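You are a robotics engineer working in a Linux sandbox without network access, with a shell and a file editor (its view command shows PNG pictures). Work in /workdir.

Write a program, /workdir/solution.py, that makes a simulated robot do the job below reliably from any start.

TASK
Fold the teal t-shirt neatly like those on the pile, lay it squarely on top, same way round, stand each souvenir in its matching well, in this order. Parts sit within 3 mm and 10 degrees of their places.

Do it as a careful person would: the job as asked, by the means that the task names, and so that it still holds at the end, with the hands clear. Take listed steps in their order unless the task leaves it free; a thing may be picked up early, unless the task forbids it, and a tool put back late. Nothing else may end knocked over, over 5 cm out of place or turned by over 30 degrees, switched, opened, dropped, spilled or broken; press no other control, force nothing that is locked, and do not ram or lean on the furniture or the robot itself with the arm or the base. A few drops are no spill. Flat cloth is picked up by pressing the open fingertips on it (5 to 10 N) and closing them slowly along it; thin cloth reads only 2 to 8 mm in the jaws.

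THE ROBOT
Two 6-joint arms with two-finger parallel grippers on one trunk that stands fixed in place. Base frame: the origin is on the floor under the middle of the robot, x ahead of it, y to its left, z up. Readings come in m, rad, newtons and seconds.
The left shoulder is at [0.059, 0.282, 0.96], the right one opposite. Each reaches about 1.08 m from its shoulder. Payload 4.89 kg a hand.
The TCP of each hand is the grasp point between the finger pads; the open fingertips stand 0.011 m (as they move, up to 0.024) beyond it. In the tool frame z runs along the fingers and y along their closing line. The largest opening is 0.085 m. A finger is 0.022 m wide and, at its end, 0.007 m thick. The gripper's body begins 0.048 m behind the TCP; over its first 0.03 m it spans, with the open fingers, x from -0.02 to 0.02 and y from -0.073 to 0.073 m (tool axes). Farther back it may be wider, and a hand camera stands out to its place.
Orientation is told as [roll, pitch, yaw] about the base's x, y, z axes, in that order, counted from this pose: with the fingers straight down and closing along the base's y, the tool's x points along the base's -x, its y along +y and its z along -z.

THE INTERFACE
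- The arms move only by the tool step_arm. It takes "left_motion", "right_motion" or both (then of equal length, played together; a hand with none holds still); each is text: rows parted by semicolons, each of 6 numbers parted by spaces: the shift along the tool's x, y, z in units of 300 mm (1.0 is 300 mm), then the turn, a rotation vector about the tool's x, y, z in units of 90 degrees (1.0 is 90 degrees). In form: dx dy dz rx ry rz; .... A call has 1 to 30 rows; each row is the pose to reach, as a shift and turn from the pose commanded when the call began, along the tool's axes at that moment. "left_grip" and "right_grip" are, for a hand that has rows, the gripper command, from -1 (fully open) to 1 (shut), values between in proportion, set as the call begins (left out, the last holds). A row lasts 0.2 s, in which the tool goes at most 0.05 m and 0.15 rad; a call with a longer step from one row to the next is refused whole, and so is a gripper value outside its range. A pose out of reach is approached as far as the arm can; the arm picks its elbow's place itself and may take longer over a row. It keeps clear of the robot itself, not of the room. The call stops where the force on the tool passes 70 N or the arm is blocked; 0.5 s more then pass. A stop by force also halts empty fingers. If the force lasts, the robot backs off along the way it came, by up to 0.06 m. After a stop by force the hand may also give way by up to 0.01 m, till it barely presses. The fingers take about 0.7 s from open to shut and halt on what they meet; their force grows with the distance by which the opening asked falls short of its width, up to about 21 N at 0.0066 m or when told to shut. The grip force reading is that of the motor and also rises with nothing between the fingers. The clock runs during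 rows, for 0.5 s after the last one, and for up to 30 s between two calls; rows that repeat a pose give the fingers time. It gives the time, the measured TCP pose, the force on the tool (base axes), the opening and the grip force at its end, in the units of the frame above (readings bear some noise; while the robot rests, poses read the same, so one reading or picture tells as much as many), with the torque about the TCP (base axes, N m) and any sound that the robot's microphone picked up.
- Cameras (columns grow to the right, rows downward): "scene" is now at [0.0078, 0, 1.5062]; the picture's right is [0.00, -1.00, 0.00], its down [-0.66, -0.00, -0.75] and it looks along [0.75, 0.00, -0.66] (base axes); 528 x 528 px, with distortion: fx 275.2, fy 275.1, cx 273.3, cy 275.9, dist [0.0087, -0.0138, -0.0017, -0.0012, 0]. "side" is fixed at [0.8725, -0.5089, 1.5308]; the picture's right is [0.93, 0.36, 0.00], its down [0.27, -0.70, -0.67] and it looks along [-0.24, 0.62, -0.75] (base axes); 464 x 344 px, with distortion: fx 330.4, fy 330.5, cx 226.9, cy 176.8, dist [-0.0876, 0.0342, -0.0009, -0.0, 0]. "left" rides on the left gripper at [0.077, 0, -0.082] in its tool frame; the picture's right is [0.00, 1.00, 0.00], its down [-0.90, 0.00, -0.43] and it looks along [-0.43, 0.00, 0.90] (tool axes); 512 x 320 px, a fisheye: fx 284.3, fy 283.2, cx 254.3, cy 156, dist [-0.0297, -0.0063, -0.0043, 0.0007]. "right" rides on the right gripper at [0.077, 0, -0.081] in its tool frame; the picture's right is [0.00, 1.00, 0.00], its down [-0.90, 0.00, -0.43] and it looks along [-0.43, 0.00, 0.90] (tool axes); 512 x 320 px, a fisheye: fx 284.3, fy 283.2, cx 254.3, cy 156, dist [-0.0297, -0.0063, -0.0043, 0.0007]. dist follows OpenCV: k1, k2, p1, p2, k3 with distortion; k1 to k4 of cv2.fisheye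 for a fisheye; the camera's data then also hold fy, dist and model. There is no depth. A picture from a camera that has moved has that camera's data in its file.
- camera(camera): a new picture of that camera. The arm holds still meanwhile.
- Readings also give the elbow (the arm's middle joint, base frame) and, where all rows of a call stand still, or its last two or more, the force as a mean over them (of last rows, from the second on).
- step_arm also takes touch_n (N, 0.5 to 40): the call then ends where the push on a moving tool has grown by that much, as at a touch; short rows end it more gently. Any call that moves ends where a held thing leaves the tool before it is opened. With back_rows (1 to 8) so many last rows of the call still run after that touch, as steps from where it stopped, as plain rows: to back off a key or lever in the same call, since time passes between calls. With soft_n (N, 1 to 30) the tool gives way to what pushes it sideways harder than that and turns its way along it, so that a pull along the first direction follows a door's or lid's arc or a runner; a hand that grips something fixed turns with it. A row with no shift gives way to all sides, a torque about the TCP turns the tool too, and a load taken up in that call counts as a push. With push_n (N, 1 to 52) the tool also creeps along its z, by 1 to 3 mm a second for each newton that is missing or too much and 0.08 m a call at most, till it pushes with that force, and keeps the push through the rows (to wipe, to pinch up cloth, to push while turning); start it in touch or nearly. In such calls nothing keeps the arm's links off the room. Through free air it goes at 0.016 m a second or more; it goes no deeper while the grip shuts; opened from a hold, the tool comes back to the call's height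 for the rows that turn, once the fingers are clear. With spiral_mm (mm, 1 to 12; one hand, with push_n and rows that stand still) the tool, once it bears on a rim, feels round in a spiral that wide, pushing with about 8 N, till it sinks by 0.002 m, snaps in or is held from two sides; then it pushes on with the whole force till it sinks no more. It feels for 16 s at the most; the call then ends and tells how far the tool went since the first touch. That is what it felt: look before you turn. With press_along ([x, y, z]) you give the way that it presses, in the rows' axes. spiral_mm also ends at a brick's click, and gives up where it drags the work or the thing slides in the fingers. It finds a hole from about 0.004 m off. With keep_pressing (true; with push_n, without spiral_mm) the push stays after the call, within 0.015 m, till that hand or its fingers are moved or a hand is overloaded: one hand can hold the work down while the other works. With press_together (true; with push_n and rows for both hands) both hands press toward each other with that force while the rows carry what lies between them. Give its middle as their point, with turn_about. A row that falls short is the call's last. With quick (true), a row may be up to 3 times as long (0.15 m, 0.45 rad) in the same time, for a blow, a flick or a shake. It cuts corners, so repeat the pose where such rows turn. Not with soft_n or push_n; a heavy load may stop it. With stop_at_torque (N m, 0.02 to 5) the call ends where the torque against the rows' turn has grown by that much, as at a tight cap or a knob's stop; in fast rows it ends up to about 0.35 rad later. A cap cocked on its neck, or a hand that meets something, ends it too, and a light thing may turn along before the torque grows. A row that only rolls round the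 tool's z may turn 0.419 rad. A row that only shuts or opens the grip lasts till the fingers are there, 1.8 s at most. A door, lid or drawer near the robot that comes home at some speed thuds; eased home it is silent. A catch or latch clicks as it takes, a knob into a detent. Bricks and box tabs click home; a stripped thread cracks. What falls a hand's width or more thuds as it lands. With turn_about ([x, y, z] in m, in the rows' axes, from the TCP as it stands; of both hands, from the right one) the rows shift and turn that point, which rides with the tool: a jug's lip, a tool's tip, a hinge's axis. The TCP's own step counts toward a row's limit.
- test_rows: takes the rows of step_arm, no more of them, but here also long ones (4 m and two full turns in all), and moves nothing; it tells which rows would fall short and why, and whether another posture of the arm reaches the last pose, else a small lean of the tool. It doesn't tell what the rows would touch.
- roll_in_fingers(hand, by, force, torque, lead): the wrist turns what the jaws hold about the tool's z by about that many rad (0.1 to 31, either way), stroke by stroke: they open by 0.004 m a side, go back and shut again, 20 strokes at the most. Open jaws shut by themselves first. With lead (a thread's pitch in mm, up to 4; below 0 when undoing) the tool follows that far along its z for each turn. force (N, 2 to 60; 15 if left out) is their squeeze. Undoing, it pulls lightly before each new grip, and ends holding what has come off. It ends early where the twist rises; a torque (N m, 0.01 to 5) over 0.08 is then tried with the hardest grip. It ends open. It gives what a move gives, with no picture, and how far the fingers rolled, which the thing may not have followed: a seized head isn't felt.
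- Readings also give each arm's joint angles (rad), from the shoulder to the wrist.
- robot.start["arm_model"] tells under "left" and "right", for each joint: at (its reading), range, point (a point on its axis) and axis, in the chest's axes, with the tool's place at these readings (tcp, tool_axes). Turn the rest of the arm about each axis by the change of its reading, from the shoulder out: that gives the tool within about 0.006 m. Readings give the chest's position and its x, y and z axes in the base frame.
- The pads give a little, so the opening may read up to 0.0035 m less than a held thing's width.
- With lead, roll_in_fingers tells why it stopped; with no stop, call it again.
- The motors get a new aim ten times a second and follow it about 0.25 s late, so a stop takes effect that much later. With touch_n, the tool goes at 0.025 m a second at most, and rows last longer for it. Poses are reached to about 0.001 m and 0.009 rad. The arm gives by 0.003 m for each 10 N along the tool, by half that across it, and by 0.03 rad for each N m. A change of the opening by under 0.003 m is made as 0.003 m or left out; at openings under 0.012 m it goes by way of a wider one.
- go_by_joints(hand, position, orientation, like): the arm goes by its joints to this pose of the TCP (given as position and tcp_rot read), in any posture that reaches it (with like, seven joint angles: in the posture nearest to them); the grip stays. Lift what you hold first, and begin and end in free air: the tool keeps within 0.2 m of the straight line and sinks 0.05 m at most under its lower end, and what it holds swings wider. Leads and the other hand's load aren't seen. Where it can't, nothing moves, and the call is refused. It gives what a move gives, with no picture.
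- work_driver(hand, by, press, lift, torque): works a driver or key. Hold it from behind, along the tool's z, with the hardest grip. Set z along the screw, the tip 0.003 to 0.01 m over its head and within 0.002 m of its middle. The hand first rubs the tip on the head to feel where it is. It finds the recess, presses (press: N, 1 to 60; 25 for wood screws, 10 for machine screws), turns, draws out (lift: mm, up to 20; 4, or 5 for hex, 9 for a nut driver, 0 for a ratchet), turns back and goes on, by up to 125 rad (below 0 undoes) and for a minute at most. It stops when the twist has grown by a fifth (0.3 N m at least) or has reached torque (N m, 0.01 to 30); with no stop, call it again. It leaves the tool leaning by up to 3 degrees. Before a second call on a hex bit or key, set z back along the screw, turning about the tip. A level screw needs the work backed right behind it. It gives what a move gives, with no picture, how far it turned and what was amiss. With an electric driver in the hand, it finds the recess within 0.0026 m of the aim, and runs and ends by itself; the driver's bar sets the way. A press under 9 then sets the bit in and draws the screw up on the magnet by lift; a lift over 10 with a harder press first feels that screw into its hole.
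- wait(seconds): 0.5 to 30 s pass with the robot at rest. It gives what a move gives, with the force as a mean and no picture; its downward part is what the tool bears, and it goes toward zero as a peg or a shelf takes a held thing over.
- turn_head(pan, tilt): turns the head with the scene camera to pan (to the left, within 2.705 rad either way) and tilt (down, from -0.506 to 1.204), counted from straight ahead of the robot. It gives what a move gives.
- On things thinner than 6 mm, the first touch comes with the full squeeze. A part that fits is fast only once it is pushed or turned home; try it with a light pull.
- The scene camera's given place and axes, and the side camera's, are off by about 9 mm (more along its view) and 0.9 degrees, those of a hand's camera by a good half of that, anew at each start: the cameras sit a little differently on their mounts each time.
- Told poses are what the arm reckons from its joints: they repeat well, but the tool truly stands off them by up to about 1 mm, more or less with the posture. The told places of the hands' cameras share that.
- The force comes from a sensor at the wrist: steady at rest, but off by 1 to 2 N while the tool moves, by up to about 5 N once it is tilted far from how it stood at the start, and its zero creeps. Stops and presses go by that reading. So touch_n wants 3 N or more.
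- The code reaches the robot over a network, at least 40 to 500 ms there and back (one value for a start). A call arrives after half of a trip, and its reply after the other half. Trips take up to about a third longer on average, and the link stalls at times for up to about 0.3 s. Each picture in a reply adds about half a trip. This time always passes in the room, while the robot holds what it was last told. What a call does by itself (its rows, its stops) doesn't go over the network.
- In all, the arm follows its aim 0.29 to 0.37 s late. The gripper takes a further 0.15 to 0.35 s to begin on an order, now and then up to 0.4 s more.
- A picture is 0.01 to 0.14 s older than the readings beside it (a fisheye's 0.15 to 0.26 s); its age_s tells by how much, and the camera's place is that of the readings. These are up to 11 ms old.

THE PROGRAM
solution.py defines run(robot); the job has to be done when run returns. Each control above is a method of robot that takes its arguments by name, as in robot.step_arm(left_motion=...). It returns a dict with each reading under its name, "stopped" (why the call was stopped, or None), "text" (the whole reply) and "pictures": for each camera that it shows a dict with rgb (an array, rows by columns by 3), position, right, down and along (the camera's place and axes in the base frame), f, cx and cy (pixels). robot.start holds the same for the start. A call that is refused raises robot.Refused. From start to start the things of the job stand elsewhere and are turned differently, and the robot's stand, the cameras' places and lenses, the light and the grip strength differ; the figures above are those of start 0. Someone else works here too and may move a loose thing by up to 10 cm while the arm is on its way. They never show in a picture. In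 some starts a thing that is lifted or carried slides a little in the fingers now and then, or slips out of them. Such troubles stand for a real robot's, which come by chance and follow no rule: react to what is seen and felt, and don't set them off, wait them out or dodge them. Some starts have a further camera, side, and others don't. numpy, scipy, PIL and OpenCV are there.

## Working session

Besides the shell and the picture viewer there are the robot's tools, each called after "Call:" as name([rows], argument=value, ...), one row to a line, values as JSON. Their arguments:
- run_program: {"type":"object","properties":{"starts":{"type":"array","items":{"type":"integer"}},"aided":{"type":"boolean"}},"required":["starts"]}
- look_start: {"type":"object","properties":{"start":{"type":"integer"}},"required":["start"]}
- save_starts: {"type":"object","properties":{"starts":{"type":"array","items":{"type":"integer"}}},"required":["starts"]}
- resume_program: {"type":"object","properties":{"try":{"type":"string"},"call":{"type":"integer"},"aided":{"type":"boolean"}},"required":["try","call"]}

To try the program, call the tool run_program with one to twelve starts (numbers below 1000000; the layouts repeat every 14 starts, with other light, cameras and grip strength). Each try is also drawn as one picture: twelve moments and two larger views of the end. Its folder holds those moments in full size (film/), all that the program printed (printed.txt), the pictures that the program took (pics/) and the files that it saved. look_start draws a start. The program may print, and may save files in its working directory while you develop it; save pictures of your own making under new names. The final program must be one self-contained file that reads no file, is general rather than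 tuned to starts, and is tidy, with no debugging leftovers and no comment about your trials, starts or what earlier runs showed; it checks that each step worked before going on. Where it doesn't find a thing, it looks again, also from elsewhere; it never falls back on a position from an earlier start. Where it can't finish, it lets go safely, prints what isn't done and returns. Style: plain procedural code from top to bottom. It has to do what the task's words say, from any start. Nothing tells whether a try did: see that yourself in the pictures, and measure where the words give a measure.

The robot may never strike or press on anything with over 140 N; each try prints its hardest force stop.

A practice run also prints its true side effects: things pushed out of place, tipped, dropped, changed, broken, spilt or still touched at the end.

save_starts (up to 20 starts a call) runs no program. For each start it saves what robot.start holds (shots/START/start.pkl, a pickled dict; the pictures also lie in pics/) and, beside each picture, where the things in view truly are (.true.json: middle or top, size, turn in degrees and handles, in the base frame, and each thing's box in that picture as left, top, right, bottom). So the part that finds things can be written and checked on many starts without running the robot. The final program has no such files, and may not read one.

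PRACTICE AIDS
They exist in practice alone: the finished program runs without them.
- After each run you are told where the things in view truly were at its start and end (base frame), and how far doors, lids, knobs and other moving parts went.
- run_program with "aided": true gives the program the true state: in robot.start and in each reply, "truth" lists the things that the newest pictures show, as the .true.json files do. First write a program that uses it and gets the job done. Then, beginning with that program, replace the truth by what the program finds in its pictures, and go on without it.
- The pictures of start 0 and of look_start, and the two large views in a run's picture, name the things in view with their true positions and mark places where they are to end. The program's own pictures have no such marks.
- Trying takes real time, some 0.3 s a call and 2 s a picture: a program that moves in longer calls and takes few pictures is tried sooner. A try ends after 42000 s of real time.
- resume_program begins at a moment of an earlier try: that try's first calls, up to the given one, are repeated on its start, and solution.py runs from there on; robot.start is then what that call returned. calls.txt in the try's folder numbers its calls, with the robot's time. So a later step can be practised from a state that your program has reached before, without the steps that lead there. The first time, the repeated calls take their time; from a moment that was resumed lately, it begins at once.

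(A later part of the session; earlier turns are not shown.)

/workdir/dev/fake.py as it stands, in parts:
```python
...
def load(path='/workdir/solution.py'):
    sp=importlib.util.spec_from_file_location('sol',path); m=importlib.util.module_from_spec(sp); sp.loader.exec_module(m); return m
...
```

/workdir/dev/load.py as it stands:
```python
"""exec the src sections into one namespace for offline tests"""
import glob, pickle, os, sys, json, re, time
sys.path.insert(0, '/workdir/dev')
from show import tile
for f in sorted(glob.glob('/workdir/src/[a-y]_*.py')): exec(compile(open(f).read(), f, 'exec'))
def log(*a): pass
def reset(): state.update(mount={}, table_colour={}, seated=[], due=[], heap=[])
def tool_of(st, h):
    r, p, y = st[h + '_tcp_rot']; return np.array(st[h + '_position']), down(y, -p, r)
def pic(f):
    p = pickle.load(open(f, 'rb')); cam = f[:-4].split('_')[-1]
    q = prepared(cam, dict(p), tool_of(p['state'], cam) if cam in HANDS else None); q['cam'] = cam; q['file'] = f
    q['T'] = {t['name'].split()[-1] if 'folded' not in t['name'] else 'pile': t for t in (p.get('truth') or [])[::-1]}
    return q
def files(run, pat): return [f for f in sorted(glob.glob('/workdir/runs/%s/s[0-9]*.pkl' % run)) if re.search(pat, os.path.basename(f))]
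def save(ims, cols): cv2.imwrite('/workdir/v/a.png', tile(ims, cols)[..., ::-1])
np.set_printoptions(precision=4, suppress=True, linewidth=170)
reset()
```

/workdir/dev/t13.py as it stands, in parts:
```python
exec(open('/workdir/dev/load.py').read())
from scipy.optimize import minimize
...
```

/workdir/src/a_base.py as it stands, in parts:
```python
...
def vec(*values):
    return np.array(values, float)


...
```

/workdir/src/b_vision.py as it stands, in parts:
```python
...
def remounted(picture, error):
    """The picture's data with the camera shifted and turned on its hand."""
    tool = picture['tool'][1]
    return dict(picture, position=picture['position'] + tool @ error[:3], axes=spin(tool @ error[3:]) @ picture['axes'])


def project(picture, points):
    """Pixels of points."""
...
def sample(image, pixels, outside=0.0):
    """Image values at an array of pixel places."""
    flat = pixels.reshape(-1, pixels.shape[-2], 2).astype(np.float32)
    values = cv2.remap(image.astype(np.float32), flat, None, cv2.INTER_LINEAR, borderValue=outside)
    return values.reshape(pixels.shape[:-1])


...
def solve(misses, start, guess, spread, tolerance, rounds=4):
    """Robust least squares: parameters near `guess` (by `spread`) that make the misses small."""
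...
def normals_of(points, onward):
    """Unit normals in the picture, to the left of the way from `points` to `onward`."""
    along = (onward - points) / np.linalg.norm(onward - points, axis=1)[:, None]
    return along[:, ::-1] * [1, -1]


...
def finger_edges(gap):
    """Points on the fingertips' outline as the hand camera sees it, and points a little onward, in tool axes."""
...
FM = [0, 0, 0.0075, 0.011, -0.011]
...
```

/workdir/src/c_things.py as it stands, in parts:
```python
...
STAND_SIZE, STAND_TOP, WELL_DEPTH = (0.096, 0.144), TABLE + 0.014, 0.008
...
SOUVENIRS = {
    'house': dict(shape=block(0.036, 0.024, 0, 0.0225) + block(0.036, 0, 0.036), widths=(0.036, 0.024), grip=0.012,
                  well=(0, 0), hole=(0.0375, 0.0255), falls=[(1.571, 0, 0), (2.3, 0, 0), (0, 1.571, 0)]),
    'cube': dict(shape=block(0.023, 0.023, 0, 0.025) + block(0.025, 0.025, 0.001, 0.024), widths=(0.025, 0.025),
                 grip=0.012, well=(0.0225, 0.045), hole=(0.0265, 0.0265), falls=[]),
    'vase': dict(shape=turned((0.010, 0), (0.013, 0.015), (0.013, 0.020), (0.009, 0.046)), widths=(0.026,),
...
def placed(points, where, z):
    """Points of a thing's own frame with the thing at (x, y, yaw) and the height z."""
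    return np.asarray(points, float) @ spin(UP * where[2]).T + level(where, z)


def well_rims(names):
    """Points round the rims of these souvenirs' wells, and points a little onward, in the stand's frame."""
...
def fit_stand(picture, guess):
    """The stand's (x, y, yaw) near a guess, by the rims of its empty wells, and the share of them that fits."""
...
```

```bash
cd /workdir; cat runs/010_start0/log.txt | cut -c1-230; echo; grep -A30 "== slide" runs/010_start6/log.txt | cut -c1-230 | head -30
```

```text
[0.0|0] == calib
[2.1|12] left [-0.0051, 0.0016, 0.0047, 0.0003, 0.0007, -0.0011] 0.5781
[2.1|15] right [0.0072, 0.0005, -0.0064, -0.0046, 0.0007, 0.0043] 0.9062
[2.1|17] edges scene 0.565 0.612
[2.1|17] == survey
[8.6|28]   see cube [0.8334, 0.2633, 0.0634] err [-2.6, -0.7] -2.4 tilt 0 misfit 0.79 
[8.6|28]   see vase [0.7066, -0.0063, 0.0013] err [-1.4, 0.7] 29.1 tilt 0 misfit 0.46 
[8.6|28]   see pawn [0.6894, 0.1411, 0.0333] err [-1.6, -0.9] 2.9 tilt 0 misfit 0.67 
[8.6|28]   see tower [0.676, 0.2938, 0.0683] err [-1.0, -0.2] -7.1 tilt 0 misfit 1.00 
[8.6|28]   see stand [0.8916, 0.1359, 3.4403] err [-4.4, -0.1] 0.1 tilt 0
[11.9|37]   see house [0.8071, 0.0129, 0.043] err [-1.9, -0.1] 3.5 tilt 0 misfit 0.72 
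[11.9|37] == multi
[17.8|49] stand share 0.9625
[17.8|49]   see stand [0.893, 0.1354, 3.4382] err [-3.0, -0.6] -0.0 tilt 0
[23.7|65] stand share 0.95
[23.7|65]   see stand [0.8927, 0.1335, 3.4369] err [-3.3, -2.5] -0.1 tilt 0
[30.6|84] stand share 0.9875
[30.6|84]   see stand [0.8954, 0.1352, 3.4387] err [-0.6, -0.8] 0.0 tilt 0
[36.7|99] stand share 1.0
[36.7|99]   see stand [0.893, 0.1354, 3.4367] err [-3.0, -0.6] -0.1 tilt 0
[36.7|99] == park
[36.7|99] plan house left 1.2998 tilt 0.0 [0.615, 0.335, 0.043] False
[40.3|109]   see house [0.8096, 0.0132, -0.0075] err [0.6, 0.2] 0.6 tilt 0 misfit 0.26 
[45.2|121] took house 0.036 [0.3, 0.5, 0.2]
[53.0|154]    !! False stopped in row 4 (left hand): the force on the tool changed by as much as was asked; the c []
[57.0|168]   see house [0.6158, 0.335, 0.0571] err [-0.2, -0.0] 1.3 tilt 0 misfit 0.30 
[57.0|168] plan cube left 1.2808 tilt 0.0 [0.615, 0.395, 0.0634] False
[60.1|176]   see cube [0.8362, 0.2644, 0.0998] err [0.2, 0.4] -0.3 tilt 0 misfit 0.55 
[64.8|187] took cube 0.0252 [0.4, 0.5, 0.5]
[71.8|209]    !! False stopped in row 4 (left hand): the force on the tool changed by as much as was asked; the c []
[75.8|221]   see cube [0.615, 0.3946, 0.0665] err [-0.0, 0.6] -0.2 tilt 0 misfit 0.59 
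[75.8|221] plan vase left 1.297 tilt 0.0 [0.675, 0.365, 0.0013] False
[79.3|231]   see vase [0.7077, -0.0072, 0.0013] err [-0.3, -0.2] 29.1 tilt 0 misfit 0.43 
[84.2|242] took vase 0.0256 [0.5, 0.0, 0.0]
[92.2|268]    !! False stopped in row 4 (left hand): the force on the tool changed by as much as was asked; the c []
[96.2|282]   see vase [0.6756, 0.3648, 0.2393] err [0.6, -0.2] 42.7 tilt 0 misfit 0.46 
[96.2|282] plan pawn left 1.282 tilt 0.0 [0.615, 0.455, 0.0333] False
[103.0|301]   see pawn [0.6894, 0.141, 0.004] err [-1.6, -1.0] 1.2 tilt 0 misfit 0.71 
[103.0|301] plan pawn left 1.2791 tilt 0.0 [0.615, 0.455, 0.004] False
[110.3|321]   see pawn [0.6893, 0.1411, 0.0439] err [-1.7, -0.9] 3.5 tilt 0 misfit 0.68 
[110.3|321] plan pawn left 1.2831 tilt 0.0 [0.615, 0.455, 0.0439] False
[117.5|341]   see pawn [0.6892, 0.1413, -0.0933] err [-1.8, -0.7] -4.3 tilt 0 misfit 0.70 
[117.5|341] plan pawn left 1.2693 tilt 0.0 [0.615, 0.455, -0.0933] False
[124.9|360]   see pawn [0.6891, 0.1411, -0.0537] err [-1.9, -0.9] -2.1 tilt 0 misfit 0.67 
[124.9|360] plan pawn left 1.2733 tilt 0.0 [0.615, 0.455, -0.0537] False
[132.2|378]   see pawn [0.6889, 0.1411, -0.1348] err [-2.1, -0.9] -6.7 tilt 0 misfit 0.70 
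[132.2|378] plan pawn left 1.2652 tilt 0.0 [0.615, 0.455, -0.1348] False
[135.8|386]   see pawn [0.6902, 0.1405, -0.1348] err [-0.8, -1.5] -6.7 tilt 0 misfit 1.88 
[140.5|397] took pawn 0.0196 [0.2, 0.2, 0.3]
[147.9|424]    !! False stopped in row 4 (left hand): the force on the tool changed by as much as was asked; the c []
[151.9|436]   see pawn [0.6153, 0.4546, 0.0271] err [0.3, -1.4] 2.6 tilt 0 misfit 0.44 
[151.9|436] == slide
[156.2|449] stand share 0.95
[156.2|449]   see stand [0.8931, 0.1351, 3.4375] err [-2.9, -0.9] -0.0 tilt 0
[160.5|457]    !! False stopped in row 3 (left hand): the force on the tool changed by as much as was asked; the c []
[160.5|457] drag [0.8931, 0.1351, 3.4375] [0.93, 0.355, 3.4367] rise -0.0007 [0.3, 0.1, 1.0]
[164.1|472] dragged [-0.0002, -0.0025, -0.0017] [-0.3, -5.6, 9.1]
[166.3|480] stand share 0.0875
[166.3|480]   see stand [0.9106, 0.2435, 3.4296] err [-2.4, 0.5] 0.5 tilt 0
[169.5|489] stand share 0.95
[169.5|489]   see stand [0.9098, 0.2423, 3.43] err [-3.2, -0.7] 0.5 tilt 0
[173.6|498]    !! False stopped in row 3 (left hand): the force on the tool changed by as much as was asked; the c []
[173.6|498] drag [0.9098, 0.2423, 3.43] [0.93, 0.355, 3.4367] rise -0.0001 [0.1, 0.5, 1.1]
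[176.0|506] dragged [0.0002, -0.0021, -0.0014] [-1.1, -4.1, 7.4]
[178.2|513] stand share 0.0625
[178.2|513]   see stand [0.9105, 0.2434, 3.4301] err [-2.5, 0.4] 0.5 tilt 0
[181.3|519] stand share 0.95
[181.3|519]   see stand [0.9099, 0.2422, 3.4291] err [-3.1, -0.8] 0.5 tilt 0
[185.5|527]    !! False stopped in row 3 (left hand): the force on the tool changed by as much as was asked; the c []
[185.5|527] drag [0.9099, 0.2422, 3.4291] [0.93, 0.355, 3.4367] rise -0.0004 [0.1, 1.3, 1.4]
[187.9|534] dragged [-0.0007, -0.0016, -0.0015] [-0.1, -4.6, 7.1]
[190.1|542] stand share 0.075
[190.1|542]   see stand [0.9107, 0.2436, 3.4302] err [-2.3, 0.6] 0.5 tilt 0
[193.3|550] stand share 0.95
[193.3|550]   see stand [0.91, 0.2425, 3.4287] err [-3.0, -0.5] 0.4 tilt 0
[197.4|558]    !! False stopped in row 3 (left hand): the force on the tool changed by as much as was asked; the c []
[197.4|558] drag [0.91, 0.2425, 3.4287] [0.93, 0.355, 3.4367] rise -0.0005 [0.0, 0.8, 1.3]
[199.8|566] dragged [0.0002, -0.0027, -0.0024] [0.2, -4.8, 6.5]
[201.6|571]    !! False stopped in row 3 (left hand): the held thing left the tool; the commanded pose is now the  []
[201.6|574] stand share 0.225
[201.6|574]   see stand [0.9224, 0.3152, 3.4183] err [-2.6, 0.2] -0.1 tilt 0
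[204.8|582] stand share 0.95
[204.8|582]   see stand [0.9222, 0.3145, 3.4165] err [-2.8, -0.5] -0.2 tilt 0
[209.1|590]    !! False stopped in row 3 (left hand): the force on the tool changed by as much as was asked; the c []
[209.1|590] drag [0.9222, 0.3145, 3.4165] [0.93, 0.355, 3.4367] rise -0.0008 [0.1, 0.8, 1.3]
[210.9|597] dragged [-0.0002, -0.0014, -0.0041] [0.2, -2.7, 1.8]
[213.1|607] stand share 0.2125
[213.1|607]   see stand [0.9221, 0.3163, 3.4149] err [-2.9, -0.7] -0.3 tilt 0
[216.3|615] stand share 0.95
[216.3|615]   see stand [0.922, 0.3159, 3.4145] err [-3.0, -1.1] -0.4 tilt 0
[220.6|626]    !! False stopped in row 3 (left hand): the force on the tool changed by as much as was asked; the c []
[220.6|626] drag [0.922, 0.3159, 3.4145] [0.93, 0.355, 3.4367] rise -0.0004 [0.4, 1.4, 2.1]
[222.2|630] dragged [0.0002, -0.0004, -0.003] [-1.1, -0.2, 2.6]
[224.4|639] stand share 0.2375
[224.4|639]   see stand [0.9219, 0.3164, 3.4151] err [-3.1, -0.6] -0.3 tilt 0
[224.4|639] Traceback (most recent call last):
  File "solution.py", line 1006, in run
    try: job()
         ~~~^^
  File "solution.py", line 1024, in job
    tag('slide'); slide_stand(goal, 0.02)
                  ~~~~~~~~~~~^^^^^^^^^^^^
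  File "solution.py", line 944, in slide_stand
    raise Setback('the stand will not slide')
<run_path>.Setback: the stand will not slide


[104.6|320] == slide
[108.1|329] stand share 1.0
[108.1|329]   see stand [0.895, 0.117, 1.1462] err [-2.0, 0.0] 0.7 tilt 0
[111.1|338]    !! False stopped in row 3 (left hand): the force on the tool changed by as much as was asked; the c []
[111.1|338] drag [0.895, 0.117, 1.1462] [0.93, 0.355, 1.1462] rise -0.0003 [0.3, -0.5, 0.5]
[115.6|351] dragged [0.0005, 0.0001, -0.0153] [1.0, -1.6, 6.9]
[117.6|358] stand share 0.0
[117.6|358]   see stand [0.897, 0.1171, 1.1442] err [0.0, 0.1] 0.6 tilt 0
[120.4|365] stand share 1.0
[120.4|365]   see stand [0.8952, 0.1173, 1.1446] err [-1.8, 0.3] 0.6 tilt 0
[123.4|372]    !! False stopped in row 3 (left hand): the force on the tool changed by as much as was asked; the c []
[123.4|372] drag [0.8952, 0.1173, 1.1446] [0.93, 0.355, 1.1462] rise -0.0007 [-0.1, -0.9, 0.3]
[127.7|385] dragged [0.0007, 0.0006, -0.015] [1.2, -1.8, 8.4]
[129.7|391] stand share 0.0
[129.7|391]   see stand [0.897, 0.1175, 1.1441] err [0.0, 0.5] 0.6 tilt 0
[132.5|398] stand share 1.0
[132.5|398]   see stand [0.8952, 0.1173, 1.1447] err [-1.8, 0.3] 0.6 tilt 0
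[135.4|405]    !! False stopped in row 3 (left hand): the force on the tool changed by as much as was asked; the c []
[135.4|405] drag [0.8952, 0.1173, 1.1447] [0.93, 0.355, 1.1462] rise -0.0007 [-0.3, 0.1, 0.0]
[139.5|419] dragged [0.0014, 0.0005, -0.0146] [1.0, -2.7, 7.3]
[141.5|426] stand share 0.0
[141.5|426]   see stand [0.8968, 0.1174, 1.1395] err [-0.2, 0.4] 0.3 tilt 0
[144.3|434] stand share 1.0
[144.3|434]   see stand [0.8953, 0.1173, 1.1465] err [-1.7, 0.3] 0.7 tilt 0
[147.2|443]    !! False stopped in row 3 (left hand): the force on the tool changed by as much as was asked; the c []
[147.2|443] drag [0.8953, 0.1173, 1.1465] [0.93, 0.355, 1.1462] rise -0.0004 [-0.2, 0.6, 1.7]
[151.5|454] dragged [0.0017, -0.0001, -0.0146] [0.9, -1.4, 8.3]
[153.5|462] stand share 0.0
[153.5|462]   see stand [0.897, 0.1174, 1.1439] err [-0.0, 0.4] 0.5 tilt 0
[156.3|467]    !! False  []
```

```bash
cd /workdir; grep -A40 "== park" runs/010_start1/log.txt | cut -c1-200 | tail -22; tail -22 runs/010_start1/log.txt | cut -c1-200; grep -h "edges\|left \[\|right \[" runs/010_start*/log.txt | cut -c1-150
```

```text
[107.9|317]    !! False stopped in row 4 (left hand): the force on the tool changed by as much as was asked; the c []
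[111.6|327]   see vase [0.719, 0.3354, -0.0928] err [-1.0, 0.4] -17.3 tilt 0 misfit 0.42 
[111.6|327] plan pawn left 1.2848 tilt 0.0 [0.72, 0.395, -0.0189] False
[117.6|344]   see pawn [0.8208, 0.0947, 0.0292] err [-0.2, -0.3] 7.7 tilt 0 misfit 0.71 
[117.6|344] plan pawn left 1.2896 tilt 0.0 [0.72, 0.395, 0.0292] False
[124.1|360]   see pawn [0.8205, 0.0953, 0.0535] err [-0.5, 0.3] 9.1 tilt 0 misfit 0.59 
[124.1|360] plan pawn left 1.292 tilt 0.0 [0.72, 0.395, 0.0535] False
[130.6|379]   see pawn [0.8206, 0.0952, 0.0532] err [-0.4, 0.2] 9.0 tilt 0 misfit 0.71 
[130.6|379] plan pawn left 1.292 tilt 0.0 [0.72, 0.395, 0.0532] False
[137.1|398]   see pawn [0.8204, 0.0951, 0.0736] err [-0.6, 0.1] 10.2 tilt 0 misfit 0.66 
[137.1|398] plan pawn left 1.294 tilt 0.0 [0.72, 0.395, 0.0736] False
[143.7|415]   see pawn [0.8207, 0.0948, 0.0431] err [-0.3, -0.2] 8.5 tilt 0 misfit 0.78 
[143.7|415] plan pawn left 1.291 tilt 0.0 [0.72, 0.395, 0.0431] False
[150.4|433]   see pawn [0.8213, 0.0947, -0.0493] err [0.3, -0.3] 3.2 tilt 0 misfit 0.67 
[150.4|433] plan pawn left 1.2817 tilt 0.0 [0.72, 0.395, -0.0493] False
[156.9|450]   see pawn [0.8207, 0.0945, -0.0471] err [-0.3, -0.5] 3.3 tilt 0 misfit 0.67 
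[156.9|450] plan pawn left 1.282 tilt 0.0 [0.72, 0.395, -0.0471] False
[163.7|465]   see pawn [0.8207, 0.0949, 0.0456] err [-0.3, -0.1] 8.6 tilt 0 misfit 0.71 
[163.7|465] plan pawn left 1.2912 tilt 0.0 [0.72, 0.395, 0.0456] False
[170.2|480]   see pawn [0.821, 0.0946, 0.0349] err [0.0, -0.4] 8.0 tilt 0 misfit 0.67 
[170.2|480] plan pawn left 1.2902 tilt nan [0.72, 0.395, 0.0349] False
[176.8|496]   see pawn [0.8208, 0.0948, -0.1128] err [-0.2, -0.2] -0.5 tilt 0 misfit 0.62 
[150.4|433]   see pawn [0.8213, 0.0947, -0.0493] err [0.3, -0.3] 3.2 tilt 0 misfit 0.67 
[150.4|433] plan pawn left 1.2817 tilt 0.0 [0.72, 0.395, -0.0493] False
[156.9|450]   see pawn [0.8207, 0.0945, -0.0471] err [-0.3, -0.5] 3.3 tilt 0 misfit 0.67 
[156.9|450] plan pawn left 1.282 tilt 0.0 [0.72, 0.395, -0.0471] False
[163.7|465]   see pawn [0.8207, 0.0949, 0.0456] err [-0.3, -0.1] 8.6 tilt 0 misfit 0.71 
[163.7|465] plan pawn left 1.2912 tilt 0.0 [0.72, 0.395, 0.0456] False
[170.2|480]   see pawn [0.821, 0.0946, 0.0349] err [0.0, -0.4] 8.0 tilt 0 misfit 0.67 
[170.2|480] plan pawn left 1.2902 tilt nan [0.72, 0.395, 0.0349] False
[176.8|496]   see pawn [0.8208, 0.0948, -0.1128] err [-0.2, -0.2] -0.5 tilt 0 misfit 0.62 
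[176.8|496] plan pawn left 1.2754 tilt 0.0 [0.72, 0.395, -0.1128] False
[183.3|511]   see pawn [0.8204, 0.0946, -0.0736] err [-0.6, -0.4] 1.8 tilt 0 misfit 0.68 
[183.3|511] Traceback (most recent call last):
  File "solution.py", line 1006, in run
    try: job()
         ~~~^^
  File "solution.py", line 1023, in job
    tag('park'); clear_lane(goal, 0.29)
                 ~~~~~~~~~~^^^^^^^^^^^^
  File "solution.py", line 967, in clear_lane
    raise Setback('cannot clear the table')
<run_path>.Setback: cannot clear the table

[2.1|12] left [-0.0051, 0.0016, 0.0047, 0.0003, 0.0007, -0.0011] 0.5781
[2.1|15] right [0.0072, 0.0005, -0.0064, -0.0046, 0.0007, 0.0043] 0.9062
[2.1|17] edges scene 0.565 0.612
[1.7|8] left [0.0032, -0.0039, -0.0074, 0.0033, 0.0004, -0.0032] 0.6406
[1.7|12] right [0.0055, -0.0012, -0.0042, -0.0017, 0.0011, 0.0027] 0.7031
[1.7|14] edges scene 0.61 0.57
[1.7|8] left [0.0017, 0.0023, -0.005, 0.0027, 0.0005, -0.0046] 0.7188
[1.7|10] right [0.0026, 0.0016, -0.0012, 0.0023, 0.0011, -0.0038] 0.6875
[1.7|12] edges scene 0.556 0.507
[1.8|8] left [-0.0022, -0.003, -0.0058, -0.0045, -0.0001, 0.008] 0.6562
[1.8|11] right [0.004, -0.0017, 0.0105, 0.0018, 0.0027, -0.0016] 0.5469
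[1.8|12] edges scene 0.553 0.42
[1.9|7] left [-0.0055, 0.0, -0.0018, 0.0003, -0.0001, -0.0005] 0.6875
[1.9|9] right [-0.0036, -0.0019, -0.0028, -0.0002, 0.0001, 0.0011] 0.7031
[1.9|11] edges scene 0.541 0.504
[1.6|5] left [0.0009, 0.0029, -0.0039, 0.0014, 0.0005, -0.0031] 0.6562
[1.6|7] right [-0.0013, -0.007, 0.0073, -0.0002, 0.0015, 0.0032] 0.6406
[1.6|8] edges scene 0.544 0.489
[1.7|8] left [-0.0026, 0.0038, 0.0066, -0.0055, 0.0014, 0.0057] 0.6562
[1.7|10] right [-0.0028, -0.0033, 0.0085, 0.0004, 0.002, 0.0008] 0.9375
[1.7|11] edges scene 0.541 0.582
[1.8|12] left [0.0002, 0.0, 0.0046, 0.0057, 0.0011, -0.009] 0.625
[1.8|15] right [-0.0019, 0.0009, -0.0003, 0.0036, 0.0007, -0.0057] 0.6562
[1.8|16] edges scene 0.562 0.597
[1.8|8] left [0.0074, -0.0011, -0.0057, 0.0062, 0.0012, -0.0077] 0.875
[1.8|10] right [-0.0002, 0.0014, -0.0084, 0.0049, -0.0002, -0.008] 0.7031
[1.8|12] edges scene 0.565 0.606
[1.8|8] left [-0.0073, -0.0006, 0.0059, -0.0007, 0.0006, 0.0012] 0.5469
[1.8|10] right [-0.0029, -0.0058, 0.0044, -0.0012, 0.0011, 0.0043] 0.6562
[1.8|11] edges scene 0.568 0.459
[1.5|8] left [0.002, -0.0011, -0.0006, -0.0021, 0.0011, 0.0032] 0.625
[1.5|10] right [-0.0004, 0.0013, 0.0062, 0.0058, 0.0015, -0.0081] 0.6562
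[1.5|11] edges scene 0.541 0.597
[1.6|5] left [0.0018, -0.0029, -0.0019, 0.0017, 0.0008, -0.0012] 0.5781
[1.6|7] right [0.0006, 0.0047, 0.0048, -0.0011, 0.0019, -0.0002] 0.875
[1.6|9] edges scene 0.565 0.681
```

```bash
cd /workdir; ls runs/010_start1/*.pkl | head -40 | xargs -n1 basename | tr '\n' ' '; cat dev/multi.py dev/show.py; grep -n "stand" dev/clear0.py | head -40
```

```text
s001_calib_left.pkl s002_calib_right.pkl s003_calib_scene.pkl s004_survey_left.pkl s005_multi_left.pkl s006_multi_left.pkl s007_multi_left.pkl s008_multi_left.pkl s009_multi_left.pkl s010_multi_left.pkl s011_multi_left.pkl s012_multi_left.pkl s013_park_right.pkl s014_park_right.pkl s015_park_left.pkl s016_park_left.pkl s017_park_left.pkl s018_park_left.pkl s019_park_left.pkl s020_park_left.pkl s021_park_left.pkl s022_park_left.pkl s023_park_left.pkl s024_park_left.pkl s025_park_left.pkl s026_park_left.pkl s027_park_left.pkl s028_park_left.pkl s029_park_left.pkl s030_park_left.pkl s031_park_left.pkl s032_park_left.pkl s033_park_left.pkl s034_park_left.pkl s035_park_left.pkl s036_park_left.pkl s037_park_left.pkl s038_park_left.pkl s039_park_left.pkl s040_park_left.pkl import sys,glob,pickle,re,os; sys.path.insert(0,'/workdir/dev')
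import cv2,numpy as np; from show import tile
ims=[]; sc=float(sys.argv[4]) if len(sys.argv)>4 else 1
crop=eval(sys.argv[5]) if len(sys.argv)>5 else (92,436,0,528)
for r in sys.argv[1].split(','):
  for d in sorted(glob.glob('/workdir/runs/%s'%r),key=lambda d:(d.split('_start')[0],int(d.split('start')[-1]))):
    for f in sorted(glob.glob(d+'/s[0-9]*.pkl')):
        if not re.search(sys.argv[2],os.path.basename(f)): continue
        im=pickle.load(open(f,'rb'))['rgb']
        if im.shape[0]==528: im=im[crop[0]:crop[1],crop[2]:crop[3]]
        im=cv2.resize(im,None,fx=sc,fy=sc,interpolation=cv2.INTER_CUBIC if sc>1 else cv2.INTER_AREA)
        cv2.putText(im,d.split('start')[-1]+' '+os.path.basename(f)[:-4],(3,12),0,0.42,(255,0,0),1); ims.append(im)
cv2.imwrite('/workdir/v/a.png',tile(ims,int(sys.argv[3]))[...,::-1]); print(len(ims))
import sys, glob, pickle, cv2, numpy as np, os
def tile(ims, cols):
    H=max(i.shape[0] for i in ims); W=max(i.shape[1] for i in ims)
    ims=[np.pad(i,((0,H-i.shape[0]),(0,W-i.shape[1]),(0,0))) for i in ims]
    while len(ims)%cols: ims.append(ims[0]*0)
    return np.vstack([np.hstack(ims[i:i+cols]) for i in range(0,len(ims),cols)])
if __name__=='__main__':
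    d=sorted(glob.glob('/workdir/runs/*'))[-1] if sys.argv[1]=='last' else glob.glob('/workdir/runs/%s*'%sys.argv[1])[0]
    pat=sys.argv[2] if len(sys.argv)>2 else ''
    cols=int(sys.argv[3]) if len(sys.argv)>3 else 3
    sc=float(sys.argv[4]) if len(sys.argv)>4 else 1
    ims=[]
    import re
    for f in sorted(glob.glob(d+'/s[0-9]*.pkl')):
        if not re.search(pat,os.path.basename(f)): continue
        p=pickle.load(open(f,'rb')); im=p['rgb']
        if im.shape[0]==528: im=im[92:436]
        im=cv2.resize(im,None,fx=sc,fy=sc,interpolation=cv2.INTER_CUBIC if sc>1 else cv2.INTER_AREA)
        cv2.putText(im,os.path.basename(f)[:-4],(3,14),0,0.5,(255,0,0),1); ims.append(im)
    cv2.imwrite('/workdir/v/a.png',tile(ims,cols)[...,::-1]); print(d,len(ims))
23:    if skip != 'stand':
24:        x, y, a = W['stand']
28:    if name == 'stand':
75:    S['home'] = W['stand']; line = y0 + 0.31
76:    def free(name, x, y, gap): return all(np.hypot(x - t[0], y - t[1]) > gap + (0.065 if n == 'stand' else 0) for n, t in W.items() if n != name)
79:        if name == 'stand':
85:        todo = [n for n in W if W[n][1] < line + (0.045 if n == 'stand' else 0)]
95:        n = max(plans, key=lambda n: plans[n][-1] * 200 + (0.1 if n == 'stand' else 0) + W[n][1] * 0.1)
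```

```bash
cd /workdir; sed -n 20,135p dev/clear0.py | cut -c1-220; python3 dev/multi.py 010_start1 's00[125]|s007|s009|s011|s02[0-3]' 3 0.9
```

```text
    return best
def obstacles(W, skip):
    obs = [(t[0], t[1], SOUV[n]['r'], TABLE + SOUV[n]['h']) for n, t in W.items() if n in SOUV and n != skip]
    if skip != 'stand':
        x, y, a = W['stand']
        obs += [(*(A(x, y, 0) + heading(a) * i + heading(a + np.pi / 2) * j)[:2], 0.027, TABLE + 0.014) for i in (-0.024, 0.024) for j in (-0.048, 0, 0.048)]
    return obs
def grasps(name, t):
    if name == 'stand':
        for e in (-1, 1):
            for f in (0, np.pi):
                for tilt in np.radians([0, -12, 12, -24, 24]):
                    R = down(t[2] + f, tilt)
                    tip = A(t[0], t[1], TABLE + 0.0085 + 0.011 * abs(np.sin(tilt))) + heading(t[2] + np.pi / 2) * e * 0.0425
                    yield tip - R[:, 2] * tipz(0.06), R, 0.059, 0.07, abs(tilt)
        return
    s = SOUV[name]
    opts = [(t[2] + k * np.pi / 2, s['sides'][1 - k % 2]) for k in range(4)] if 'sides' in s else [(a, s['dia']) for a in np.arange(0, 6.28, np.pi / 12)]
    for yaw, w in opts:
        for tilt in np.radians([0, -12, 12, -24, 24, -35, 35, -45, 45, 52]):
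            R = down(yaw, tilt)
            c = A(t[0], t[1], TABLE + s['tips'] + 0.011 * abs(np.sin(tilt)) + 0.010 * np.cos(tilt))
            yield c - R[:, 2] * (tipz(w) - 0.010), R, w, max(w, 2 * s['r'] if 'dia' in s else 0) + 0.016, abs(tilt)
def travel(h, p, R, z=0.86, **kw):
    a = S['cmd'][h]
    up = (ceiling(h, *a, z), a[1]); top = (ceiling(h, p, R, z), R)
    return move({h: [up] + route(h, up, top) + [(p, R)]}, v=0.3, w=1.2, quick=True, **kw)
REST = {'left': (A(0.5, 0.42, 1.05), down(0)), 'right': (A(0.5, -0.45, 1.05), down(0))}
def relocate(W, name, spots, hands=HANDS):
    t = W[name]; obs = obstacles(W, name); best = None
    for h in hands:
        for p, R, w, wo, tilt in grasps(name, t):
            if not feasible(h, p + A(0, 0, 0.04), R, 0.812): continue
            c0 = room(p, R, wo, obs)
            for x, y, cost in spots:
                q = p + A(x - t[0], y - t[1], 0)
                if not feasible(h, q + A(0, 0, 0.04), R): continue
                c = min(c0, room(q, R, wo, obs), 0.008)
                score = c * 200 - tilt - 0.15 * abs(ik(h, p, R)[1][5]) - cost
                if best is None or score > best[0]: best = (score, h, p, R, w, wo, q, x, y, c)
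                if c >= min(c0, 0.008): break
    return best
def carry(W, name, plan):
    _, h, p, R, w, wo, q, x, y, c = plan
    log('carry', name, h, p, np.degrees(Ro.from_matrix(R @ R0).as_euler('xyz')), '->', x, y, 'room', c)
    if np.linalg.norm(S['cmd'][OT[h]][0] - REST[OT[h]][0]) > 0.05: travel(OT[h], *REST[OT[h]])
    travel(h, ceiling(h, p, R, p[2] + 0.06), R, grips={h: wo}); shot(h, 'hover_' + name)
    move({h: (p, R)}, v=0.15)
    grip({h: 0}, rows=4); status('grasp'); shot(h, 'held_' + name)
    move({h: [(ceiling(h, p, R, p[2] + 0.062), R), (ceiling(h, q, R, q[2] + 0.062), R), (q + A(0, 0, 0.015), R), (q + A(0, 0, 0.005), R), (q, R)]}, v=0.22); status('placed')
    grip({h: wo}, rows=2)
    W[name] = (x, y, W[name][2])
    return h
def clear(near, left, y0=-0.04):
    W = {n.split()[-1]: (t['centre'][0], t['centre'][1], np.radians(t['yaw'])) for n, t in S['truth'].items() if 'souvenir' in n}
    S['home'] = W['stand']; line = y0 + 0.31
    def free(name, x, y, gap): return all(np.hypot(x - t[0], y - t[1]) > gap + (0.065 if n == 'stand' else 0) for n, t in W.items() if n != name)
    def spots(name):
        t = W[name]
        if name == 'stand':
            c = [(x, y) for x in np.arange(0.66, 1.02, 0.02) for y in np.arange(line + 0.05, left - 0.05, 0.02) if free(name, x, y, 0.115)]
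            return sorted([(x, y, np.hypot(x - 0.95, y - line - 0.08)) for x, y in c], key=lambda s: s[2])
        c = [(x, y) for x in np.arange(near + 0.06, 0.93, 0.02) for y in np.arange(line + 0.02, left - 0.04, 0.02) if free(name, x, y, 0.062)]
        return sorted([(x, y, np.hypot(x - t[0], y - t[1]) * 0.5 + 2 * max(0, x - 0.78)) for x, y in c], key=lambda s: s[2])[:25]
    for _ in range(9):
        todo = [n for n in W if W[n][1] < line + (0.045 if n == 'stand' else 0)]
        if not todo: break
        plans = {}
        for n in todo:
            b = relocate(W, n, spots(n), ('left',))
            if b is None:
                mid = sorted([(x, y, np.hypot(x - 0.8, y)) for x in np.arange(0.65, 0.95, 0.03) for y in np.arange(-0.1, 0.15, 0.03) if free(n, x, y, 0.06)], key=lambda s: s[2])
                b = relocate(W, n, mid, ('right',))
            if b is not None: plans[n] = b
        if not plans: log('no plan', todo); break
        n = max(plans, key=lambda n: plans[n][-1] * 200 + (0.1 if n == 'stand' else 0) + W[n][1] * 0.1)
        carry(W, n, plans[n])
    return W
10
```

View /workdir/v/a.png

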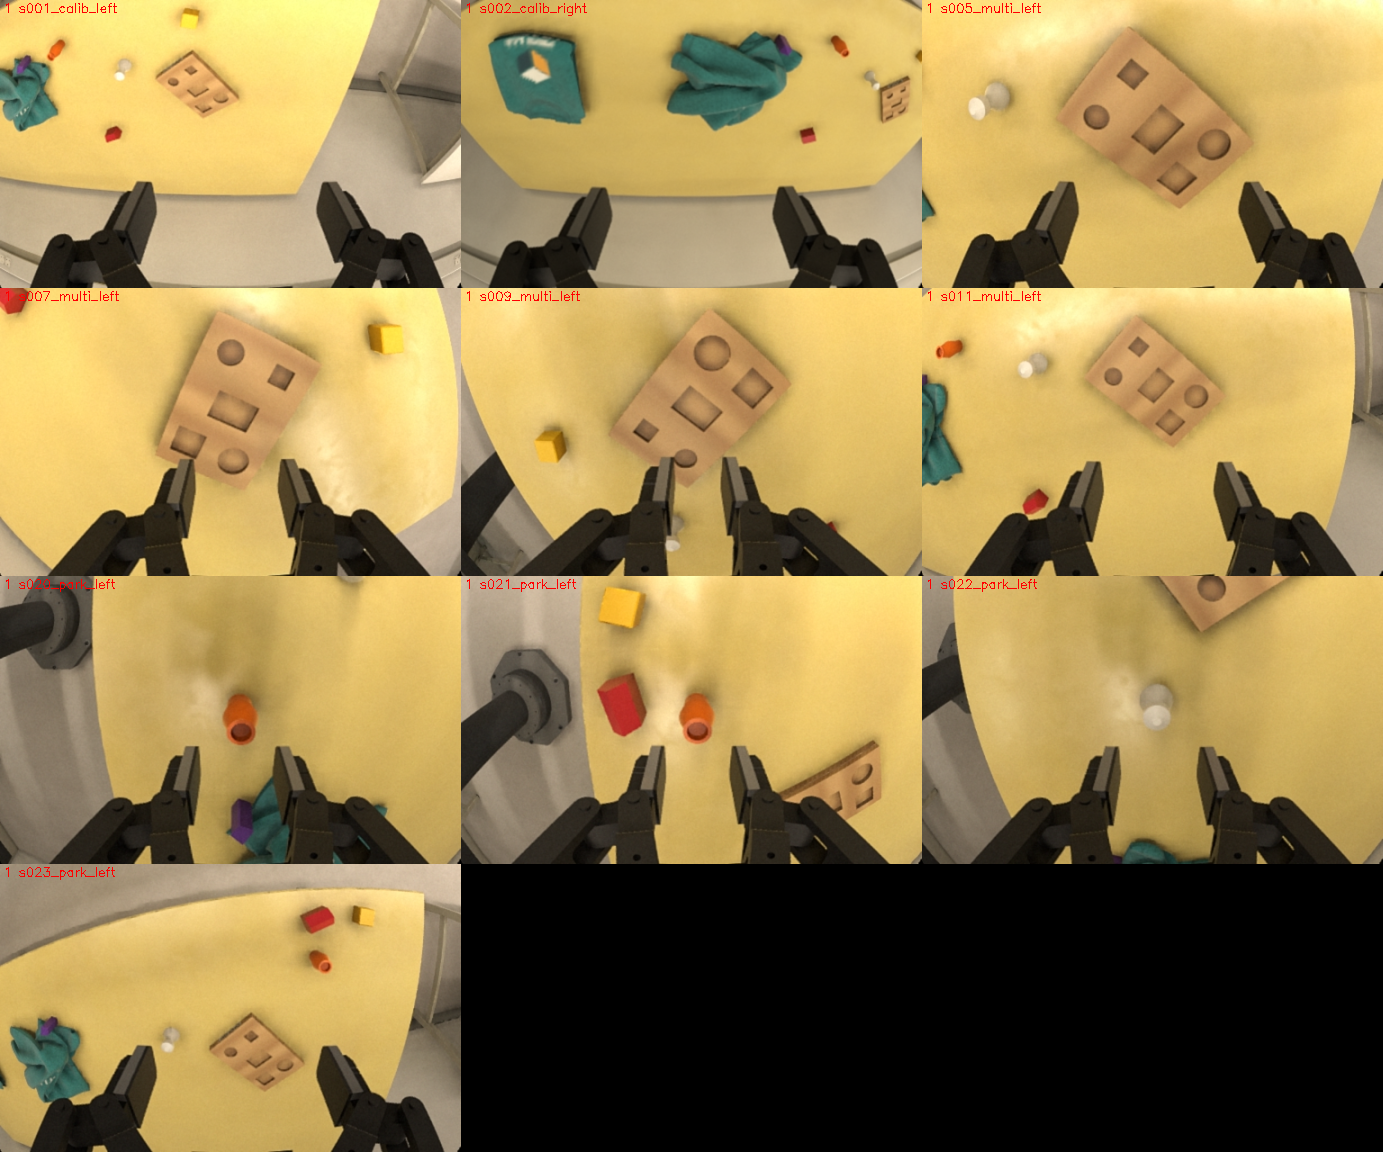

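```bash
cd /workdir; cat > dev/t14.py <<'EOF'
exec(open('/workdir/dev/load.py').read())
points, onward = well_rims(list(SOUVENIRS))
def edges_of(picture, where):
    P, O = project(picture, placed(points, where, STAND_TOP)), project(picture, placed(onward, where, STAND_TOP))
    n = normals_of(P, O); steps = np.arange(-3, 3.01, 0.25)
    prof = sample(picture['light'], P[:, None] + n[:, None] * steps[:, None], np.nan)
    slope, steps = np.nan_to_num(prof[:, 8:] - prof[:, :-8]), steps[4:-4]
    w = np.maximum(slope - 0.6 * slope.max(axis=1, keepdims=True), 0)
    return P + n * (w @ steps / np.maximum(w.sum(axis=1), 1e-9))[:, None], n, slope.max(axis=1) > 0.04
out = {}
for s in range(12):
    reset()
    fs = files('010_start%d' % s, 'multi|survey_left')
    ps = [pic(f) for f in fs]
    used = pickle.load(open(fs[-1], 'rb'))['mount']['left']
    T = ps[-1]['T']['stand']; W = vec(*T['centre'][:2], np.radians(T['yaw']))
    E = []
    for p in ps:
        q = remounted(p, used); w, sh = fit_stand(q, W)
        if sh > 0.75: E.append((p, *edges_of(q, w)))
    def misses(v): return np.concatenate([((project(remounted(p, v[:6]), placed(points, v[6:9], STAND_TOP)) - e) * n).sum(1) * ok + v[9] * ok for p, e, n, ok in E])
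    g = np.r_[np.zeros(6), W, 0]
    v = solve(lambda v: misses(v) / 0.7, np.r_[used, W, 0], g, vec(.005, .005, .005, .008, .008, .008, .002, .002, .02, 0.5), 1.5, 8)
    print(s, len(E), 'used', np.round(used * 1000, 1), 'true', np.round(v[:6] * 1000, 1), 'stand', np.round((v[6:9] - W) * 1000, 1), 'bias %.2f rms %.2f' % (v[9], np.std(misses(v))))
    out[s] = v
pickle.dump(out, open('/workdir/v/mounts.pkl', 'wb'))
EOF
python3 dev/t14.py
```

```text
0 10 used [-5.1  1.6  4.7  0.3  0.7 -1.1] true [-5.5  0.8  3.  -1.2 -1.2  1.7] stand [-1.8 -1.8 -2.9] bias -0.04 rms 0.52
1 9 used [ 3.2 -3.9 -7.4  3.3  0.4 -3.2] true [ 2.4 -3.9 -8.5  3.1  0.4 -0.5] stand [-0.2 -1.7 -0.3] bias 0.04 rms 0.48
2 9 used [-5.5  0.  -1.8  0.3 -0.1 -0.5] true [-7.3 -0.5 -2.3 -4.   3.  -4.8] stand [-0.4 -1.2  8.5] bias -0.10 rms 0.54
3 9 used [ 0.9  2.9 -3.9  1.4  0.5 -3.1] true [-0.2  4.3 -3.1  6.6 -7.4  2.5] stand [ 0.3 -0.8  6.8] bias -0.03 rms 0.50
4 10 used [-2.6  3.8  6.6 -5.5  1.4  5.7] true [ -3.4   2.9   4.5 -17.2   6.9   5. ] stand [-0.1  0.2  1.3] bias -0.02 rms 0.47
5 9 used [ 0.2  0.   4.6  5.7  1.1 -9. ] true [ 0.  -0.5  4.5 -0.8  3.9  1.2] stand [-1.6 -0.2  2. ] bias 0.02 rms 0.52
6 9 used [ 7.4 -1.1 -5.7  6.2  1.2 -7.7] true [ 5.9 -1.5 -6.3  0.3  0.4 -2. ] stand [ 0.1 -0.5  6.4] bias -0.03 rms 0.50
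7 9 used [-7.3 -0.6  5.9 -0.7  0.6  1.2] true [-9.2 -0.5  7.   0.9 -1.   4.2] stand [ 1.3  1.3 -1.5] bias 0.00 rms 0.57
8 10 used [ 2.  -1.1 -0.6 -2.1  1.1  3.2] true [ 0.1 -1.3 -3.  -3.9  8.6 10.2] stand [ 0.8  0.4 -3.4] bias -0.00 rms 0.48
9 9 used [ 1.8 -2.9 -1.9  1.7  0.8 -1.2] true [-0.1 -1.3 -2.7  3.1  1.4  1.4] stand [ 0.1 -0.5 -4.6] bias 0.04 rms 0.54
10 10 used [ 1.7  2.3 -5.   2.7  0.5 -4.6] true [ 0.6  2.1 -5.1 -1.2 -8.4 -5.8] stand [1.4 2.  2.9] bias -0.01 rms 0.51
11 8 used [-2.2 -3.  -5.8 -4.5 -0.1  8. ] true [ -2.3  -4.   -6.3  -6.4 -14.1  10.3] stand [-0.9  0.4  3.3] bias -0.07 rms 0.53
```

```bash
cd /workdir; cat > dev/t15.py <<'EOF'
exec(open('/workdir/dev/load.py').read())
M = pickle.load(open('/workdir/v/mounts.pkl', 'rb'))
D = []; ims = []
for s in range(12):
    reset()
    for f in files('010_start%d' % s, 'calib_left|s00[579]_multi|s011_multi'):
        p = pic(f); gap = p['state']['left_grip_width']; q = remounted(p, M[s][:6])
        P, O = (project(q, q['tool'][0] + l @ q['tool'][1].T) for l in finger_edges(gap))
        img = cv2.GaussianBlur(p['rgb'][..., 0].astype(np.float32), (0, 0), 0.6)
        n = normals_of(P, O); steps = np.arange(-7, 7.01, 0.25)
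        prof = sample(img, P[:, None] + n[:, None] * steps[:, None], np.nan)
        slope, st = np.nan_to_num(prof[:, 8:] - prof[:, :-8]), steps[4:-4]
        w = np.maximum(slope - 0.6 * slope.max(axis=1, keepdims=True), 0); w *= np.abs(st - st[slope.argmax(axis=1), None]) < 2.5
        off = w @ st / np.maximum(w.sum(axis=1), 1e-9)
        D.append((q, gap, P + n * off[:, None], n, off))
        if s in (0, 6) and ('calib' in f or 's009' in f):
            im = cv2.resize(p['rgb'], None, fx=4, fy=4, interpolation=cv2.INTER_CUBIC)
            for x in P: cv2.circle(im, tuple(int(v) for v in (x + 0.5) * 4), 2, (255, 0, 0), -1)
            for h in (P[:32], P[32:]):
                c = (h.mean(0) * 4).astype(int); ims.append(np.ascontiguousarray(im[max(c[1] - 130, 0):c[1] + 200, c[0] - 150:c[0] + 150]))
save(ims, 4)
for g in (0.085, 0.045, 0.025, 0.06):
    o = np.array([d[4] for d in D if abs(d[1] - g) < 0.003])
    print(g, len(o), np.round([np.median(o[:, a + b:a + c]) for a in (0, 32) for b, c in ((0, 8), (8, 16), (16, 28), (28, 32))], 2), np.round([np.std(np.median(o[:, a + b:a + c], axis=1)) for a in (0, 32) for b, c in ((0, 8), (8, 16), (16, 28), (28, 32))], 2))
def misses(v):
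    global FM; FM = list(v)
    return np.concatenate([((project(q, q['tool'][0] + finger_edges(gap)[0] @ q['tool'][1].T) - e) * n).sum(1) for q, gap, e, n, _ in D])
g = np.array(FM); v = solve(misses, g, g, np.ones(5) * 0.002, 1.5, 6); print(v, np.median(np.abs(misses(v))), np.median(np.abs(misses(g))))
EOF
python3 dev/t15.py
```

```text
0.085 24 [-0.88 -0.16 -4.18 -2.35  0.66  0.75 -4.39 -2.79] [1.66 1.61 1.16 1.66 1.19 1.13 0.82 1.1 ]
0.045 12 [-1.01 -0.73 -3.53 -1.82  0.02  0.18 -4.04 -2.73] [0.96 0.85 0.88 0.93 1.14 1.07 0.91 1.28]
0.025 12 [ 0.53  0.4  -4.81 -3.17 -1.17 -1.13 -4.61 -1.84] [1.15 1.16 1.32 1.   1.33 1.06 1.66 1.63]
0.06 8 [-0.03  0.08 -4.49 -2.91  0.83  0.68 -4.41 -2.92] [1.47 1.4  1.04 1.55 1.04 1.12 0.87 1.04]
[ 0.0012  0.0003  0.008   0.0081 -0.0119] 1.0224402619784936 2.081906623259014
```

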